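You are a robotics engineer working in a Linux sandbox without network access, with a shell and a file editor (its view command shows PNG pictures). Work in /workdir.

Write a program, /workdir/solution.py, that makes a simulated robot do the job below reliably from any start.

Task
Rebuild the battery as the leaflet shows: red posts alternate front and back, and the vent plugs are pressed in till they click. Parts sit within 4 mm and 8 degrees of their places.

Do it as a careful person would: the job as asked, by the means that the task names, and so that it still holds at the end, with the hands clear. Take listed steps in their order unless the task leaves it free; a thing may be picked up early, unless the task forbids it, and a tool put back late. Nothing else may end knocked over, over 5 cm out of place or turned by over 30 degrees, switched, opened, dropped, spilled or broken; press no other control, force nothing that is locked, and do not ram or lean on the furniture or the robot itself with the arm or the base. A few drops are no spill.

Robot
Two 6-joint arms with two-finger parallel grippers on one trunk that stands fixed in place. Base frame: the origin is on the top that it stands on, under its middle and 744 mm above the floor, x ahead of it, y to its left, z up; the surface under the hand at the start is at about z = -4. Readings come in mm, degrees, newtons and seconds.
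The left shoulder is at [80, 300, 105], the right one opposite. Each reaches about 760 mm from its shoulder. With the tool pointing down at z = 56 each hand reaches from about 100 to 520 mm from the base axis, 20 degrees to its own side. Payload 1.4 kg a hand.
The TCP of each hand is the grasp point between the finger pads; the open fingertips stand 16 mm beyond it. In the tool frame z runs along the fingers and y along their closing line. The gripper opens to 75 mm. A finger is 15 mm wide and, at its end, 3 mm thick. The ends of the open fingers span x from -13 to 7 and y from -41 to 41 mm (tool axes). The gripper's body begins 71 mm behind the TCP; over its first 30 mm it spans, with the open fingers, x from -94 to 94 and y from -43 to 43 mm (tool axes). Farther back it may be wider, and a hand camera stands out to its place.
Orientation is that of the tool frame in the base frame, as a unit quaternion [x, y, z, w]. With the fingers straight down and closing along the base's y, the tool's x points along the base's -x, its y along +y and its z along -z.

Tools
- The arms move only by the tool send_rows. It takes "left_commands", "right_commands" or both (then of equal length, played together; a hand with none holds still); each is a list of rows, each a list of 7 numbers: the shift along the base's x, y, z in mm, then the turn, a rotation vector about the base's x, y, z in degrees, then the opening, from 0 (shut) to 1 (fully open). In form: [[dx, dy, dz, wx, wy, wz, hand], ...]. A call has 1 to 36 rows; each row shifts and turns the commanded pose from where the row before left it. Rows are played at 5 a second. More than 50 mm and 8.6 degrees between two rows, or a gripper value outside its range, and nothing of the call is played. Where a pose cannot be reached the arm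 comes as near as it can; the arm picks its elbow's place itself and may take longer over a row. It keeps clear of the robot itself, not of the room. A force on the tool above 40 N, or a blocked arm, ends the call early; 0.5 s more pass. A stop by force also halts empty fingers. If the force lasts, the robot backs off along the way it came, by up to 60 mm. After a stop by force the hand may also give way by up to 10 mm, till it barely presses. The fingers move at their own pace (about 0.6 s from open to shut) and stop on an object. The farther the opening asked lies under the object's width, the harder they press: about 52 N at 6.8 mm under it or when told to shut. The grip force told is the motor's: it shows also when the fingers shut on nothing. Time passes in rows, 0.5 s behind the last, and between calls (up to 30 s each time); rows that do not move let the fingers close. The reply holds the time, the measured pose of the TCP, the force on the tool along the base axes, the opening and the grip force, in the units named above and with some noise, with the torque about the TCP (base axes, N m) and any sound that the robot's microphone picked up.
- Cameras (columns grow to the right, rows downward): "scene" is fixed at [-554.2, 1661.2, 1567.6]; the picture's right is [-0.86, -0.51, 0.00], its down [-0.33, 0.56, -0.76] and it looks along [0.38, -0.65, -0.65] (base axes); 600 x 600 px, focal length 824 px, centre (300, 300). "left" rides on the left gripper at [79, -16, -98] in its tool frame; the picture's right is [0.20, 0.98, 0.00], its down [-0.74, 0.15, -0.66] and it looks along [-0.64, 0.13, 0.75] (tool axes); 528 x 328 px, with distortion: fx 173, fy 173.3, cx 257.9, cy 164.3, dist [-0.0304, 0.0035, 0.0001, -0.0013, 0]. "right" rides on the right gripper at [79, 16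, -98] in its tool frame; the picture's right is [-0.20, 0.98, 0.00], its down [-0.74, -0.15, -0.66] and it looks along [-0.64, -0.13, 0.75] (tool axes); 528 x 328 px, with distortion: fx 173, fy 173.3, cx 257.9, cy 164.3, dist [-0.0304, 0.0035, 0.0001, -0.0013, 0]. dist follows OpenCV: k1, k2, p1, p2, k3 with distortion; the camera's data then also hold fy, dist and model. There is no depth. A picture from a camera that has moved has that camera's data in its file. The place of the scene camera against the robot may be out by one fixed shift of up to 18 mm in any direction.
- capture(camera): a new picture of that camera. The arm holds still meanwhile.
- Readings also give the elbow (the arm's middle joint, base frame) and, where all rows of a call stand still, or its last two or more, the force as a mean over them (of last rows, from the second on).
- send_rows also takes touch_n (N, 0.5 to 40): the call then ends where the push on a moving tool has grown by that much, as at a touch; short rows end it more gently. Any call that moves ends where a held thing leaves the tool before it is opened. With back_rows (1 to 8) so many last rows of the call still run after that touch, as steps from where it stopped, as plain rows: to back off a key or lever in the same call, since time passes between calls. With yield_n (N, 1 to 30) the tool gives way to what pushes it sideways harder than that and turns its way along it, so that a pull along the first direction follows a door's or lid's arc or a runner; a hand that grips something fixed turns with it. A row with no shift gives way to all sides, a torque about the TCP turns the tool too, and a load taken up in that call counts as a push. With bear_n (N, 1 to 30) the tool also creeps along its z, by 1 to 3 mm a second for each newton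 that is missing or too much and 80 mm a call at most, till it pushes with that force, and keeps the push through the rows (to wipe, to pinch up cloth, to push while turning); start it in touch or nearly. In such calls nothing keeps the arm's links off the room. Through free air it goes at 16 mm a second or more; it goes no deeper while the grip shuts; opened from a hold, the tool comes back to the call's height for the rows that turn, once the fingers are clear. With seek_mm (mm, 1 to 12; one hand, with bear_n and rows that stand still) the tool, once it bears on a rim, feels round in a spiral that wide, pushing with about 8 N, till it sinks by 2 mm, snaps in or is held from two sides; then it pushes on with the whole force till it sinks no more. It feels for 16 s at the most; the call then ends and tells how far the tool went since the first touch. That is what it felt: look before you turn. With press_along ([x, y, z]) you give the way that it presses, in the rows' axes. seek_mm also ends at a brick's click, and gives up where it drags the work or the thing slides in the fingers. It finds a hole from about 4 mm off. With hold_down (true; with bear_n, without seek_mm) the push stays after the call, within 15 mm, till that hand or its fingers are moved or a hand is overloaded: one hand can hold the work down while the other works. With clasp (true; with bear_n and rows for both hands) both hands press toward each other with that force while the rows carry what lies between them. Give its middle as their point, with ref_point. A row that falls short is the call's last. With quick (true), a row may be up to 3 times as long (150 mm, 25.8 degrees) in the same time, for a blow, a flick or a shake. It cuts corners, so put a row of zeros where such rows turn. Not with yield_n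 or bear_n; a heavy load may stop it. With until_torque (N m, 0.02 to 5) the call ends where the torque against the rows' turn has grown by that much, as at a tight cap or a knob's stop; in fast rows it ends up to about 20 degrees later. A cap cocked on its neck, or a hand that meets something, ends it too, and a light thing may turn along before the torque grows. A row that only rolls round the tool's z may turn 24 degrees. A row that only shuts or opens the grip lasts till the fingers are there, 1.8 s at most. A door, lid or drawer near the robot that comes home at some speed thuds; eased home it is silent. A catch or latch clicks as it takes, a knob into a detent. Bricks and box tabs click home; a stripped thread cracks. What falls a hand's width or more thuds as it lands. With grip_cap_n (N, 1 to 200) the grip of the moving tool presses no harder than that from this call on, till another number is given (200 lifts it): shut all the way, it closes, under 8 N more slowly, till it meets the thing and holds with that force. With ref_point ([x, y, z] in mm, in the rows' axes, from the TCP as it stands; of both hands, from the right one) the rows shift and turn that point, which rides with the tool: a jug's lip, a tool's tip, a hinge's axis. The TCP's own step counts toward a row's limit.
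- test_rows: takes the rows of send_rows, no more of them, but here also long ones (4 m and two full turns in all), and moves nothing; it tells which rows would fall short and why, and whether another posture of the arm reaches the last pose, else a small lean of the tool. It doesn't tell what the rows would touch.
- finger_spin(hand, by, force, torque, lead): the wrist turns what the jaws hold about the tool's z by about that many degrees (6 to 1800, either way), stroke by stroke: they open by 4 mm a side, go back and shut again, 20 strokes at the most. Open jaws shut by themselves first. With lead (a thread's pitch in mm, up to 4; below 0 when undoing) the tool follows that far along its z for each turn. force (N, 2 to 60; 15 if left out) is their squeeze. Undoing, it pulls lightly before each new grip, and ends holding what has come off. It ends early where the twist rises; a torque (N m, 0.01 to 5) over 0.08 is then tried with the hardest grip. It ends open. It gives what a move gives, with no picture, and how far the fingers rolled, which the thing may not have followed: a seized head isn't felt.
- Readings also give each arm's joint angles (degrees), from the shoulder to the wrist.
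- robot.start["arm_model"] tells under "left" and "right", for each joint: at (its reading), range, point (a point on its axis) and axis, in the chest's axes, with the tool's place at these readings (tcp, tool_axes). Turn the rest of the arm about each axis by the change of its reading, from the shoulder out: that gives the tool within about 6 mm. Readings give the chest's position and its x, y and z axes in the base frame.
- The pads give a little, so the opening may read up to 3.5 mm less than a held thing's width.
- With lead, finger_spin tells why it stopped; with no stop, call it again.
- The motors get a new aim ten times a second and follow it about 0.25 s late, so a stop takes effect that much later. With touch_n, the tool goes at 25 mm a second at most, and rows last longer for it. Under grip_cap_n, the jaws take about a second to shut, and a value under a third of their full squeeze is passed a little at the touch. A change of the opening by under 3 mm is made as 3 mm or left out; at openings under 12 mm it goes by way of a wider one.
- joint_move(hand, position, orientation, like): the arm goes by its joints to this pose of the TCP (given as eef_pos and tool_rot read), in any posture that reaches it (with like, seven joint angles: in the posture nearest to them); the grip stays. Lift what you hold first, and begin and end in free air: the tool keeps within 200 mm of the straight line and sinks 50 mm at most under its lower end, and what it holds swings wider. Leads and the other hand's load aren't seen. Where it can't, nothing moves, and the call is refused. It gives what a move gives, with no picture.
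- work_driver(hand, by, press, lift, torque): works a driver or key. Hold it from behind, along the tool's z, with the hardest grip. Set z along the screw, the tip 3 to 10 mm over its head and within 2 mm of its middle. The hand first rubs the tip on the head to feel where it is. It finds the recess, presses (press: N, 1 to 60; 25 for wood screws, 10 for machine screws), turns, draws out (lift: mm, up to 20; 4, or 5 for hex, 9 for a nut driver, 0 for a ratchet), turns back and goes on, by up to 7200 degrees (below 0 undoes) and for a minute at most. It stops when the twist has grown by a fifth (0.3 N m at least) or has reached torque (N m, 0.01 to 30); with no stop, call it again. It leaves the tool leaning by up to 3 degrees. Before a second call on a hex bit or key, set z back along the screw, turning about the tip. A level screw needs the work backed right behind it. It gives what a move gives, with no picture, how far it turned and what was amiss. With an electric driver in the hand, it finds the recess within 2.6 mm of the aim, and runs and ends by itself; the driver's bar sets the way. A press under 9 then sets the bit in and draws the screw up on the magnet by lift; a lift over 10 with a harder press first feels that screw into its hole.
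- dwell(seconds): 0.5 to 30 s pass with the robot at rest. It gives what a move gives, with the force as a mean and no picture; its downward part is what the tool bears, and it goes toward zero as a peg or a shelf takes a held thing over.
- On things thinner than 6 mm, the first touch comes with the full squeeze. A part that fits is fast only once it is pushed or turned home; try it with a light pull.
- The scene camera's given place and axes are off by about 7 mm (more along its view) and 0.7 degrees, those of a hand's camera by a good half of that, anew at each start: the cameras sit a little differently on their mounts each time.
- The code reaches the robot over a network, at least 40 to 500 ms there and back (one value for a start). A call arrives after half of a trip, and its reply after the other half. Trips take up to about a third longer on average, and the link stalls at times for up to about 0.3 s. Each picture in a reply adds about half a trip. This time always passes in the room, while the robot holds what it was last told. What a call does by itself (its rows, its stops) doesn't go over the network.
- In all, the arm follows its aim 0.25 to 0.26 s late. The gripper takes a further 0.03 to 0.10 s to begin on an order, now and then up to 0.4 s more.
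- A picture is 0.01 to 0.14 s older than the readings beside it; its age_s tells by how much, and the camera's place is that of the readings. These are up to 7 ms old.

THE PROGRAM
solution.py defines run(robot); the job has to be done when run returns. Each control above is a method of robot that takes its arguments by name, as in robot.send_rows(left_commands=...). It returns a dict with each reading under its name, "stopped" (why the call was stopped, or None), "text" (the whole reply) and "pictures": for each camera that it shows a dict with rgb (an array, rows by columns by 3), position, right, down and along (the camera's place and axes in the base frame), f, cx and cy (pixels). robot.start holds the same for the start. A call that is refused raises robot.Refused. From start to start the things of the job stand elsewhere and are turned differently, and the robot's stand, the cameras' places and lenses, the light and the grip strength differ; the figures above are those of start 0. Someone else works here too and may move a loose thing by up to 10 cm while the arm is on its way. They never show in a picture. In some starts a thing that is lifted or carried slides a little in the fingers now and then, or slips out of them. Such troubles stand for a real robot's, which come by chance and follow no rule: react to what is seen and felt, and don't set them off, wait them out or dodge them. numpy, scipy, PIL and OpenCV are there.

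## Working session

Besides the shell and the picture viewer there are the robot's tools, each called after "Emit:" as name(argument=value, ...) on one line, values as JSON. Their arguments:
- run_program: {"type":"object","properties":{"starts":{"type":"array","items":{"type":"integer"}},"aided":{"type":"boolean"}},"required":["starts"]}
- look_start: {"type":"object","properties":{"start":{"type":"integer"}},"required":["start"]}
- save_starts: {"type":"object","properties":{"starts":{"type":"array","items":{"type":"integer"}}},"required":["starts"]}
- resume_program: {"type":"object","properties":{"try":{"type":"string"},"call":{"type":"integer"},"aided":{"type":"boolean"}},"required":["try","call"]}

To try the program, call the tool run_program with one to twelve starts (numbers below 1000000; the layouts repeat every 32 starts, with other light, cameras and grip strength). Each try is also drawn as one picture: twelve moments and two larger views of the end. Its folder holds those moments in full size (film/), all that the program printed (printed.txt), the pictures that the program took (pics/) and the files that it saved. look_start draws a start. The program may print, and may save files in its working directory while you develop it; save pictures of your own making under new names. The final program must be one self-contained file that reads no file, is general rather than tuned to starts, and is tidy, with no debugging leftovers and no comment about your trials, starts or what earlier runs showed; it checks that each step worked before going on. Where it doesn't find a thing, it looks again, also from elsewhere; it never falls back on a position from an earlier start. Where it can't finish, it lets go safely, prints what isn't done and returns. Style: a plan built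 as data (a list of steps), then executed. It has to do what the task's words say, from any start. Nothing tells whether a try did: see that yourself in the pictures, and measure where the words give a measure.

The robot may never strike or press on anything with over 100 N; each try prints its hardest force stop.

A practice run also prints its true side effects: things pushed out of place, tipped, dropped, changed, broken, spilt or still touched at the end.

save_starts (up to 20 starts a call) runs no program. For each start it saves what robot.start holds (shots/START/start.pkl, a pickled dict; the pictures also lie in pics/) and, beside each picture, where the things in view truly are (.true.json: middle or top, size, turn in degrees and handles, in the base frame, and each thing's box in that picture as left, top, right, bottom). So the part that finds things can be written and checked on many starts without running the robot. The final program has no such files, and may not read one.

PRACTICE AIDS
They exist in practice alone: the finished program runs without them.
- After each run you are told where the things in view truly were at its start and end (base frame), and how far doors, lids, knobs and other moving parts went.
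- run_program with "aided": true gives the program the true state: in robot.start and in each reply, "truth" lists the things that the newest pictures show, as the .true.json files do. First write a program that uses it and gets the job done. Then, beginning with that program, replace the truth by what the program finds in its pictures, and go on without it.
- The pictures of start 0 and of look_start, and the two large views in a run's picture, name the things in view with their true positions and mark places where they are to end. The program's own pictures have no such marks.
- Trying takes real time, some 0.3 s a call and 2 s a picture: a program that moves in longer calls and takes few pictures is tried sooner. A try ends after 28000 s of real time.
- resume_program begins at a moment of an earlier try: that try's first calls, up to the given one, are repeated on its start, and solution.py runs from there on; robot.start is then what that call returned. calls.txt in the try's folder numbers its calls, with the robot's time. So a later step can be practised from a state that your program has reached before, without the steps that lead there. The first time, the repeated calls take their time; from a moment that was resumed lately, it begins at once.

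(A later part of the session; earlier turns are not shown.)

```bash
cd /workdir && ls -la . dev dev/src runs && wc -l dev/src/*.py dev/*.py
```

```text
.:
total 40
drwxr-xr-x  8 agent agent 4096 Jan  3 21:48 .
drwxr-xr-x 22 root  root  4096 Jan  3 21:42 ..
drwxr-xr-x  3 agent agent 4096 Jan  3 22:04 dev
drwxr-xr-x  2 agent agent 4096 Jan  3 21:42 pics
drwxr-xr-x 10 agent agent 4096 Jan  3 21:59 runs
drwxr-xr-x 34 agent agent 4096 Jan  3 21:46 shots
-rw-r--r--  1 agent agent 7040 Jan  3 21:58 solution.py
drwxr-xr-x  3 agent agent 4096 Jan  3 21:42 start0
drwxr-xr-x  2 agent agent 4096 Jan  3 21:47 view

dev:
total 96
drwxr-xr-x 3 agent agent 4096 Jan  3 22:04 .
drwxr-xr-x 8 agent agent 4096 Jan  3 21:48 ..
-rw-r--r-- 1 agent agent 4562 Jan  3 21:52 ba0.py
-rw-r--r-- 1 agent agent 2624 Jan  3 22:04 dl.py
-rw-r--r-- 1 agent agent  398 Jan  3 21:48 e1.py
-rw-r--r-- 1 agent agent  704 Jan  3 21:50 e2.py
-rw-r--r-- 1 agent agent 2131 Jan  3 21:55 e3.py
-rw-r--r-- 1 agent agent 1568 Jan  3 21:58 e4.py
-rw-r--r-- 1 agent agent 2947 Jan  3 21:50 exlib.py
-rw-r--r-- 1 agent agent 1909 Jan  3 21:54 fit0.py
-rw-r--r-- 1 agent agent 2525 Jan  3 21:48 kin.py
-rw-r--r-- 1 agent agent  815 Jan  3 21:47 kin0.py
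-rw-r--r-- 1 agent agent  470 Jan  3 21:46 listall.py
-rw-r--r-- 1 agent agent  784 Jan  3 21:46 mont.py
-rw-r--r-- 1 agent agent 2433 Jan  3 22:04 par.py
drwxr-xr-x 2 agent agent 4096 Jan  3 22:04 src
-rw-r--r-- 1 agent agent  559 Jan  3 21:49 surv0.py
-rw-r--r-- 1 agent agent  344 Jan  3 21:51 t1.py
-rw-r--r-- 1 agent agent 1328 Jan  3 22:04 t2.py
-rw-r--r-- 1 agent agent 1812 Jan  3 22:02 t3.py
-rw-r--r-- 1 agent agent 1747 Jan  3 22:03 t4.py
-rw-r--r-- 1 agent agent  856 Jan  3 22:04 t5.py
-rw-r--r-- 1 agent agent 1879 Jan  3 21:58 vis0.py

dev/src:
total 48
drwxr-xr-x 2 agent agent  4096 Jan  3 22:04 .
drwxr-xr-x 3 agent agent  4096 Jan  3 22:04 ..
-rw-r--r-- 1 agent agent  6534 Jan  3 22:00 a_geometry.py
-rw-r--r-- 1 agent agent 11519 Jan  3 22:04 b_camera.py
-rw-r--r-- 1 agent agent  8464 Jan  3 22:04 c_shapes.py
-rw-r--r-- 1 agent agent  7093 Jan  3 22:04 e_fit.py

runs:
total 40
drwxr-xr-x 10 agent agent 4096 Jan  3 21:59 .
drwxr-xr-x  8 agent agent 4096 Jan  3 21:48 ..
drwxr-xr-x  3 agent agent 4096 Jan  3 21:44 002_start1
drwxr-xr-x  4 agent agent 4096 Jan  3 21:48 004_start20
drwxr-xr-x  4 agent agent 4096 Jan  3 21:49 005_start20
drwxr-xr-x  4 agent agent 4096 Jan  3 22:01 006_start2
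drwxr-xr-x  4 agent agent 4096 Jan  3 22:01 006_start20
drwxr-xr-x  4 agent agent 4096 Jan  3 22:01 006_start29
drwxr-xr-x  4 agent agent 4096 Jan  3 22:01 007_start22
drwxr-xr-x  4 agent agent 4096 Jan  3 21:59 008_start22
  164 dev/src/a_geometry.py
  205 dev/src/b_camera.py
  146 dev/src/c_shapes.py
  127 dev/src/e_fit.py
   80 dev/ba0.py
   45 dev/dl.py
    7 dev/e1.py
   15 dev/e2.py
   42 dev/e3.py
   24 dev/e4.py
   48 dev/exlib.py
   33 dev/fit0.py
   59 dev/kin.py
   18 dev/kin0.py
    9 dev/listall.py
   14 dev/mont.py
   43 dev/par.py
   11 dev/surv0.py
    7 dev/t1.py
   22 dev/t2.py
   22 dev/t3.py
   24 dev/t4.py
   13 dev/t5.py
   31 dev/vis0.py
 1209 total
```

```bash
cd /workdir && cat dev/src/a_geometry.py dev/src/b_camera.py
```

```text
"""Rebuilds the battery: six plate packs, the lid, five links, six vent plugs and the plus cover.

Both hand cameras first survey the bench. The survey calibrates the arms and yields a model of the
bench and its parts. The plan, a list of steps, is then carried out: each part is looked at, taken,
measured in the fingers, set in its place and checked there.
"""
from dataclasses import dataclass, field

import cv2
import numpy as np
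from scipy import ndimage, sparse
from scipy.sparse.csgraph import connected_components
from scipy.spatial.transform import Rotation

cv2.setNumThreads(1)

# --------------------------------------------------------------------------------------------------
# Geometry and the arms' kinematics (mm and degrees; poses are 4 x 4 matrices in the base frame)
# --------------------------------------------------------------------------------------------------

SIDE = {"left": 1.0, "right": -1.0}
UP = np.array([0.0, 0.0, 1.0])
TOOL_DOWN = np.diag([-1.0, 1.0, -1.0])
UPPER_ARM, FOREARM, WRIST_DROP = 264.0, np.array([245.0, 0.0, 60.0]), 74.0
WRIST_TO_TCP = np.array([44.0, 0.0, 166.3])
JOINT_LOW = np.array([-140.0, -86.0, 4.0, -86.0, -86.0, -116.5])
JOINT_HIGH = np.array([140.0, 116.0, 173.0, 87.0, 86.0, 116.5])
FULL_OPENING = 75.0


def turn(axis, degrees):
    """Rotation matrices about a coordinate axis (0, 1 or 2), for one angle or an array of them."""
    angle = np.radians(degrees)
    i, j = (axis + 1) % 3, (axis + 2) % 3
    rot = np.zeros(np.shape(angle) + (3, 3))
    rot[..., axis, axis] = 1.0
    rot[..., i, i] = rot[..., j, j] = np.cos(angle)
    rot[..., j, i] = np.sin(angle)
    rot[..., i, j] = -rot[..., j, i]
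    return rot


def pose(rot=np.eye(3), place=(0.0, 0.0, 0.0)):
    out = np.zeros(np.broadcast_shapes(np.shape(rot)[:-2], np.shape(place)[:-1]) + (4, 4))
    out[..., :3, :3], out[..., :3, 3], out[..., 3, 3] = rot, place, 1.0
    return out


def shift(x=0.0, y=0.0, z=0.0):
    return pose(place=(x, y, z))


def inv(frame):
    return np.linalg.inv(frame)


def apply(frame, points):
    """Points (n x 3) given in a frame, or in each of several frames, in the outer axes."""
    return np.asarray(points) @ np.swapaxes(frame[..., :3, :3], -1, -2) + frame[..., None, :3, 3]


def norm(vectors):
    return np.sqrt(np.sum(np.square(vectors), axis=-1))


def unit(vectors):
    return vectors / np.maximum(norm(vectors), 1e-9)[..., None]


def wrap(degrees):
    return (degrees + 180.0) % 360.0 - 180.0


def heading(vector):
    return np.degrees(np.arctan2(vector[..., 1], vector[..., 0]))


def angle_between(a, b):
    return np.degrees(np.arccos(np.clip(np.sum(a * b, axis=-1), -1.0, 1.0)))


def to_rotvec(rot):
    return np.degrees(Rotation.from_matrix(rot).as_rotvec())


def from_rotvec(vector):
    return Rotation.from_rotvec(np.radians(vector)).as_matrix()


def nudged(frame, step):
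    """The frame shifted and turned about its own origin by a 6-vector in base axes."""
    step = np.asarray(step, float)
    return pose(from_rotvec(step[..., 3:]) @ frame[..., :3, :3], frame[..., :3, 3] + step[..., :3])


def difference(a, b):
    """The 6-vector that nudges frame b onto frame a."""
    turned = to_rotvec(a[..., :3, :3] @ np.swapaxes(b[..., :3, :3], -1, -2))
    return np.concatenate([a[..., :3, 3] - b[..., :3, 3], turned], axis=-1)


def cross_matrices(vectors):
    return np.cross(np.eye(3), vectors[..., None, :])


def arm_base(hand):
    return np.array([60.0, 300.0 * SIDE[hand], 105.0])


def arm_chain(hand, joints):
    """For joint angles (... x 6): a point on each joint's axis, the axes, and the tool's pose."""
    q = np.moveaxis(np.asarray(joints, float), -1, 0)
    swing = turn(2, q[0])
    shoulder = arm_base(hand) + 20.0 * swing[..., 0]
    elbow = shoulder + UPPER_ARM * (swing @ turn(1, q[1]))[..., 2]
    knuckle = elbow + swing @ turn(1, q[1] + q[2] - 90.0) @ FOREARM
    pitched = swing @ turn(1, q[1] + q[2] + q[3] - 180.0)
    wrist = knuckle - WRIST_DROP * pitched[..., 2]
    leaned = pitched @ turn(0, q[4])
    tool = leaned @ turn(2, q[5]) @ TOOL_DOWN
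    points = [shoulder - 20.0 * swing[..., 0], shoulder, elbow, knuckle, wrist, wrist]
    axes = [swing[..., 2], swing[..., 1], swing[..., 1], swing[..., 1], pitched[..., 0], leaned[..., 2]]
    return np.stack(points, -2), np.stack(axes, -2), pose(tool, wrist + tool @ WRIST_TO_TCP)


def forward(hand, joints):
    return arm_chain(hand, joints)[2]


def inverse(hand, tool):
    """Joint angles for one tool pose or an array of them; NaN beyond the arm's length."""
    rot = tool[..., :3, :3]
    wrist = tool[..., :3, 3] - rot @ WRIST_TO_TCP - arm_base(hand)
    swing = heading(wrist)
    rest = turn(2, -swing) @ rot @ TOOL_DOWN
    pitch = np.arctan2(rest[..., 0, 2], rest[..., 2, 2])
    lean = np.degrees(np.arcsin(np.clip(-rest[..., 1, 2], -1.0, 1.0)))
    roll = np.degrees(np.arctan2(rest[..., 1, 0], rest[..., 1, 1]))
    out = norm(wrist[..., :2]) - 20.0 + WRIST_DROP * np.sin(pitch)
    rise = wrist[..., 2] + WRIST_DROP * np.cos(pitch)
    fore, span = norm(FOREARM), np.hypot(out, rise)
    span = np.where((span > 40.0) & (span < UPPER_ARM + fore - 1.0), span, np.nan)
    shoulder = np.degrees(np.arctan2(out, rise)
                          - np.arccos((UPPER_ARM ** 2 + span ** 2 - fore ** 2) / (2 * UPPER_ARM * span)))
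    elbow = 180.0 + np.degrees(np.arctan2(FOREARM[2], FOREARM[0])
                               - np.arccos((UPPER_ARM ** 2 + fore ** 2 - span ** 2) / (2 * UPPER_ARM * fore)))
    return np.stack([swing, shoulder, elbow, np.degrees(pitch) + 180.0 - shoulder - elbow, lean, roll], -1)


def joint_margin(joints):
    """Degrees left to the nearest joint limit; far below zero where there is no solution."""
    return np.nan_to_num(np.minimum(joints - JOINT_LOW, JOINT_HIGH - joints), nan=-999.0).min(axis=-1)


def gravity_torques(points, axes, tool, load):
    """Torques (N m) of the links' weight, and of a load (kg) at the TCP, about the joints."""
    masses = np.array([1.24, 0.85, 0.46, 0.35, 0.7, load])
    shoulder, elbow, knuckle, wrist = (points[..., k, :] for k in (1, 2, 3, 4))
    centres = np.stack([(shoulder + elbow) / 2, (elbow + knuckle) / 2, (knuckle + 3 * wrist) / 4, wrist,
                        wrist + tool[..., :3, :3] @ [8.0, 0.0, 70.0], tool[..., :3, 3]], -2)
    carried = masses * (np.arange(6)[None, :] + 1 >= np.arange(6)[:, None])
    lever = carried @ centres - carried.sum(1)[:, None] * points
    return 0.00981 * (lever[..., 0] * axes[..., 1] - lever[..., 1] * axes[..., 0])


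# --------------------------------------------------------------------------------------------------
# Pictures and the calibration of the arms
# --------------------------------------------------------------------------------------------------


class View:
    """A picture of a hand camera, with the joint readings it was taken at and its true pose."""

    def __init__(self, hand, picture, calibration, opening, load=0.0):
        self.hand, self.rgb, self.opening, self.load = hand, np.asarray(picture["rgb"], np.uint8), opening, load
        self.focal = np.array([picture["f"], picture.get("fy", picture["f"])])
        self.centre = np.array([picture["cx"], picture["cy"]])
        self.distortion = np.array(picture.get("dist", np.zeros(5)), float)
        self.joints = inverse(hand, told_camera_pose(picture) @ inv(calibration.told_mount))
        self.pose = calibration.true_tool(self.joints, load) @ calibration.mount
        self.clear = np.ones(self.rgb.shape[:2], np.uint8)

    def project(self, points):
        """Pixel coordinates of points in the base frame."""
        local = (points - self.pose[:3, 3]) @ self.pose[:3, :3]
        depth = np.maximum(local[..., 2], 1e-3)
        x, y = local[..., 0] / depth, local[..., 1] / depth
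        k1, k2, p1, p2, _ = self.distortion
        r2 = np.minimum(x * x + y * y, 6.0)
        gain = 1.0 + r2 * (k1 + k2 * r2) + 2 * (p1 * np.clip(y, -3, 3) + p2 * np.clip(x, -3, 3))
        return np.stack([x * gain + p2 * r2, y * gain + p1 * r2], -1) * self.focal + self.centre

    def rays(self, pixels):
        """Unit directions, in the base frame, of the rays through pixels (n x 2)."""
        matrix = np.array([[self.focal[0], 0, self.centre[0]], [0, self.focal[1], self.centre[1]], [0, 0, 1]])
        flat = cv2.undistortPoints(np.asarray(pixels, float).reshape(-1, 1, 2), matrix, self.distortion)[:, 0]
        return unit(np.column_stack([flat, np.ones(len(flat))]) @ self.pose[:3, :3].T)


def told_camera_pose(picture):
    axes = np.column_stack([picture["right"], picture["down"], picture["along"]])
    return pose(Rotation.from_matrix(axes).as_matrix(), picture["position"])


def sample(image, pixels, how=cv2.INTER_LINEAR):
    """The image's values at pixel coordinates (... x 2); zero outside it."""
    flat = np.clip(pixels, -9, 9999).astype(np.float32).reshape(-1, 2)
    count = len(flat)
    padded = np.zeros(((count // 256 + 1) * 256, 2), np.float32)
    padded[:count] = flat
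    values = cv2.remap(image, padded.reshape(-1, 256, 2), None, how)
    return values.reshape((-1,) + image.shape[2:])[:count].reshape(pixels.shape[:-1] + image.shape[2:])


class Calibration:
    """How one arm's true joint angles and its camera's mount differ from what the robot tells."""

    SAG = np.array([0.0, 0.08, 0.08, 0.8, 0.8, 0.8])
    SPREAD = np.ravel([[3.0, 3.0, 3.0, 0.3, 0.3, 0.3],          # the camera's mount
                       [1.5, 1.5, 1.5, 3.0, 3.0, 3.0],          # the joints' zeros
                       [0.01, 0.05, 0.05, 0.4, 0.4, 0.4],       # their sag, in degrees for each N m
                       [5.0, 5.0, 5.0, 1.0, 1.0, 0.01]])        # the arm's foot

    def __init__(self, hand, start):
        model = start["arm_model"][hand]
        tool = pose(Rotation.from_matrix(np.transpose(model["tool_axes"])).as_matrix(), start[hand + "_eef_pos"])
        self.hand = hand
        self.told_mount = inv(tool) @ told_camera_pose(start["pictures"][hand])
        self.errors = np.zeros(len(self.SPREAD))

    @property
    def mount(self):
        return nudged(self.told_mount, self.errors[:6])

    @property
    def foot(self):
        base = pose(place=arm_base(self.hand))
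        return nudged(base, self.errors[18:]) @ inv(base)

    def joint_errors(self, joints, load):
        torques = gravity_torques(*arm_chain(self.hand, joints), load)
        return self.errors[6:12] + (self.SAG + self.errors[12:18]) * torques

    def true_tool(self, joints, load=0.0):
        return self.foot @ forward(self.hand, joints + self.joint_errors(joints, load))

    def reading_for(self, true_joints, load=0.0):
        """The joint readings at which the joints truly stand at the given angles."""
        return true_joints - self.joint_errors(true_joints - self.errors[6:12], load)

    def camera_and_slopes(self, view, slack):
        """The camera's pose, and how it moves with the errors and with the joints' slack in this view."""
        points, axes, tool = arm_chain(self.hand, view.joints + self.joint_errors(view.joints, view.load) + slack)
        torques = gravity_torques(points, axes, tool, view.load)
        points, axes, tool = apply(self.foot, points), axes @ self.foot[:3, :3].T, self.foot @ tool
        camera = tool @ self.mount
        by_foot = np.eye(6)
        by_foot[:3, 3:] = np.radians(cross_matrices(points[0] - camera[:3, 3]))
        by_joint = np.vstack([np.radians(np.cross(axes, camera[:3, 3] - points)).T, axes.T])
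        by_mount = np.kron(np.eye(2), tool[:3, :3])
        return camera, np.hstack([by_mount, by_joint, by_joint * torques, by_foot]), by_joint


def bench_features(view, cell=1.8, half=250):
    """SIFT features of the picture laid flat on the bench: their places there and descriptors."""
    steps = (np.arange(2 * half, dtype=np.float32) - half) * cell
    x, y = np.meshgrid(view.pose[0, 3] + steps, view.pose[1, 3] + steps)
    pixels = view.project(np.stack([x, y, 0 * x], -1)).astype(np.float32)
    flat = cv2.remap(cv2.cvtColor(view.rgb, cv2.COLOR_RGB2GRAY), pixels, None, cv2.INTER_CUBIC,
                     borderMode=cv2.BORDER_REPLICATE)
    usable = cv2.erode(cv2.remap(view.clear, pixels, None, cv2.INTER_NEAREST), np.ones((9, 9)))
    sift = cv2.SIFT_create(1400, contrastThreshold=0.012, enable_precise_upscale=True)
    keys = list({key.pt: key for key in sift.detect(flat, usable) if key.size < 12}.values())
    if len(keys) < 10:
        return np.zeros((0, 3)), np.zeros((0, 128), np.float32)
    for key in keys:
        key.angle = 0.0
    keys, descriptors = sift.compute(flat, keys)
    places = (np.array([key.pt for key in keys]) - half) * cell + view.pose[:2, 3]
    return np.column_stack([places, np.zeros(len(places))]), np.sqrt(descriptors / descriptors.sum(1, keepdims=True))


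def match_features(a, b, rays_a, rays_b, reach):
    """Index pairs of features that look alike and agree with one relative pose of the two cameras."""
    none = np.zeros((0, 2), int)
    if min(len(rays_a), len(rays_b)) < 10:
        return none
    likeness = a[1] @ b[1].T
    first, second = np.arange(len(likeness)), likeness.argmax(1)
    best = likeness[first, second]
    mutual = likeness.max(0)[second] <= best
    likeness[first, second] = 0.0
    good = mutual & (best > 0.88) & (1 - best < 0.6 * (1 - likeness.max(1))) & (norm(a[0] - b[0][second]) < reach)
    first, second = first[good], second[good]
    if len(first) < 12:
        return none
    _, agree = cv2.findEssentialMat(rays_a[first, :2] / rays_a[first, 2:], rays_b[second, :2] / rays_b[second, 2:],
                                    np.eye(3), cv2.USAC_FAST, 0.99, 0.006, 300)
    return none if agree is None or agree.sum() < 12 else np.column_stack([first, second])[agree.ravel() > 0]


def feature_tracks(views):
    """Sightings of points seen in several views: the view, the point and the ray in camera axes."""
    features = [bench_features(view) for view in views]
    rays = [unit(apply(inv(view.pose), found[0])) for view, found in zip(views, features)]
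    starts = np.cumsum([0] + [len(r) for r in rays])
    pairs = []
    for a in range(len(views)):
        for b in range(a):
            apart = norm(views[a].pose[:3, 3] - views[b].pose[:3, 3])
            if apart < 450.0:
                matches = match_features(features[a], features[b], rays[a], rays[b], 80.0 + 0.6 * apart)
                pairs.append(matches + [starts[a], starts[b]])
    pairs = np.vstack(pairs)
    graph = sparse.coo_matrix((np.ones(len(pairs)), pairs.T), (starts[-1], starts[-1]))
    track = connected_components(graph, directed=False)[1]
    view = np.repeat(np.arange(len(views)), np.diff(starts))
    sightings = np.bincount(track)
    distinct = np.bincount(np.unique(track * len(views) + view) // len(views))
    keep = ((sightings >= 3) & (sightings == distinct))[track]
    return view[keep], np.unique(track[keep], return_inverse=True)[1], np.vstack(rays)[keep]


def calibrate(views, calibrations, slack_spread=0.12):
    """Bundle adjustment of the arms' errors; sets the views' poses and returns the points seen."""
    view, point, ray = feature_tracks(views)
    count, size = point.max() + 1, len(Calibration.SPREAD)
    block = {hand: slice(k * size, (k + 1) * size) for k, hand in enumerate(SIDE)}
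    stiffness = np.concatenate([Calibration.SPREAD, Calibration.SPREAD, np.full(6 * len(views), slack_spread)]) ** -2.0
    state = np.zeros(len(stiffness))
    rows = np.arange(len(view) + 1)
    places = None
    for scale in (20.0, 10.0, 5.0, 3.0, 2.0, 1.0, 1.0, 0.6, 0.6, 0.5, 0.5, 0.5, 0.5):
        slopes = np.zeros((len(views), 6, len(state)))
        for k, each in enumerate(views):
            own = slice(2 * size + 6 * k, 2 * size + 6 * k + 6)
            calibrations[each.hand].errors = state[block[each.hand]].copy()
            each.pose, slopes[k, :, block[each.hand]], slopes[k, :, own] = \
                calibrations[each.hand].camera_and_slopes(each, state[own])
        slopes = slopes.reshape(-1, len(state))
        cameras = np.array([each.pose for each in views])[view]
        seen = np.einsum("nij,nj->ni", cameras[:, :3, :3], ray)
        if scale > 4.0:
            across = np.eye(3) - seen[:, :, None] * seen[:, None, :]
            left, right = np.tile(np.diag([1e-6, 1e-6, 0.01]), (count, 1, 1)), np.zeros((count, 3, 1))
            np.add.at(left, point, across)
            np.add.at(right, point, across @ cameras[:, :3, 3:])
            places = np.linalg.solve(left, right)[..., 0]
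        offset = places[point] - cameras[:, :3, 3]
        toward = unit(offset)
        miss = 200.0 * norm(toward - seen)
        weight = (500.0 / np.sqrt(1.0 + (miss / scale) ** 2) / max(1.0, scale))[:, None, None]
        by_place = weight * (np.eye(3) - toward[:, :, None] * toward[:, None, :]) / norm(offset)[:, None, None]
        by_camera = np.concatenate([-by_place, weight * np.radians(cross_matrices(seen))], 2)
        residual = ((toward - seen) * weight[:, 0]).ravel()
        curvature = np.tile(np.eye(3) * 1e-3, (count, 1, 1))
        np.add.at(curvature, point, by_place.transpose(0, 2, 1) @ by_place)
        softness = sparse.bsr_matrix((np.linalg.inv(curvature), np.arange(count), np.arange(count + 1))).tocsr()
        by_place = sparse.bsr_matrix((by_place, point, rows), (3 * len(view), 3 * count)).tocsr()
        by_camera = sparse.bsr_matrix((by_camera, view, rows), (3 * len(view), 6 * len(views))).tocsr()
        coupling, pull = by_camera.T @ by_place, by_place.T @ residual
        normal = slopes.T @ (by_camera.T @ by_camera - coupling @ softness @ coupling.T).toarray() @ slopes
        gradient = slopes.T @ (by_camera.T @ residual - coupling @ (softness @ pull))
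        step = -np.linalg.solve(normal + np.diag(stiffness), gradient + stiffness * state)
        state += step
        places -= (softness @ (pull + coupling.T @ (slopes @ step))).reshape(-1, 3)
    calibrate.debug = (state, miss, view, normal + np.diag(stiffness))
    return places[np.bincount(point, miss < 0.8) >= 3]
```

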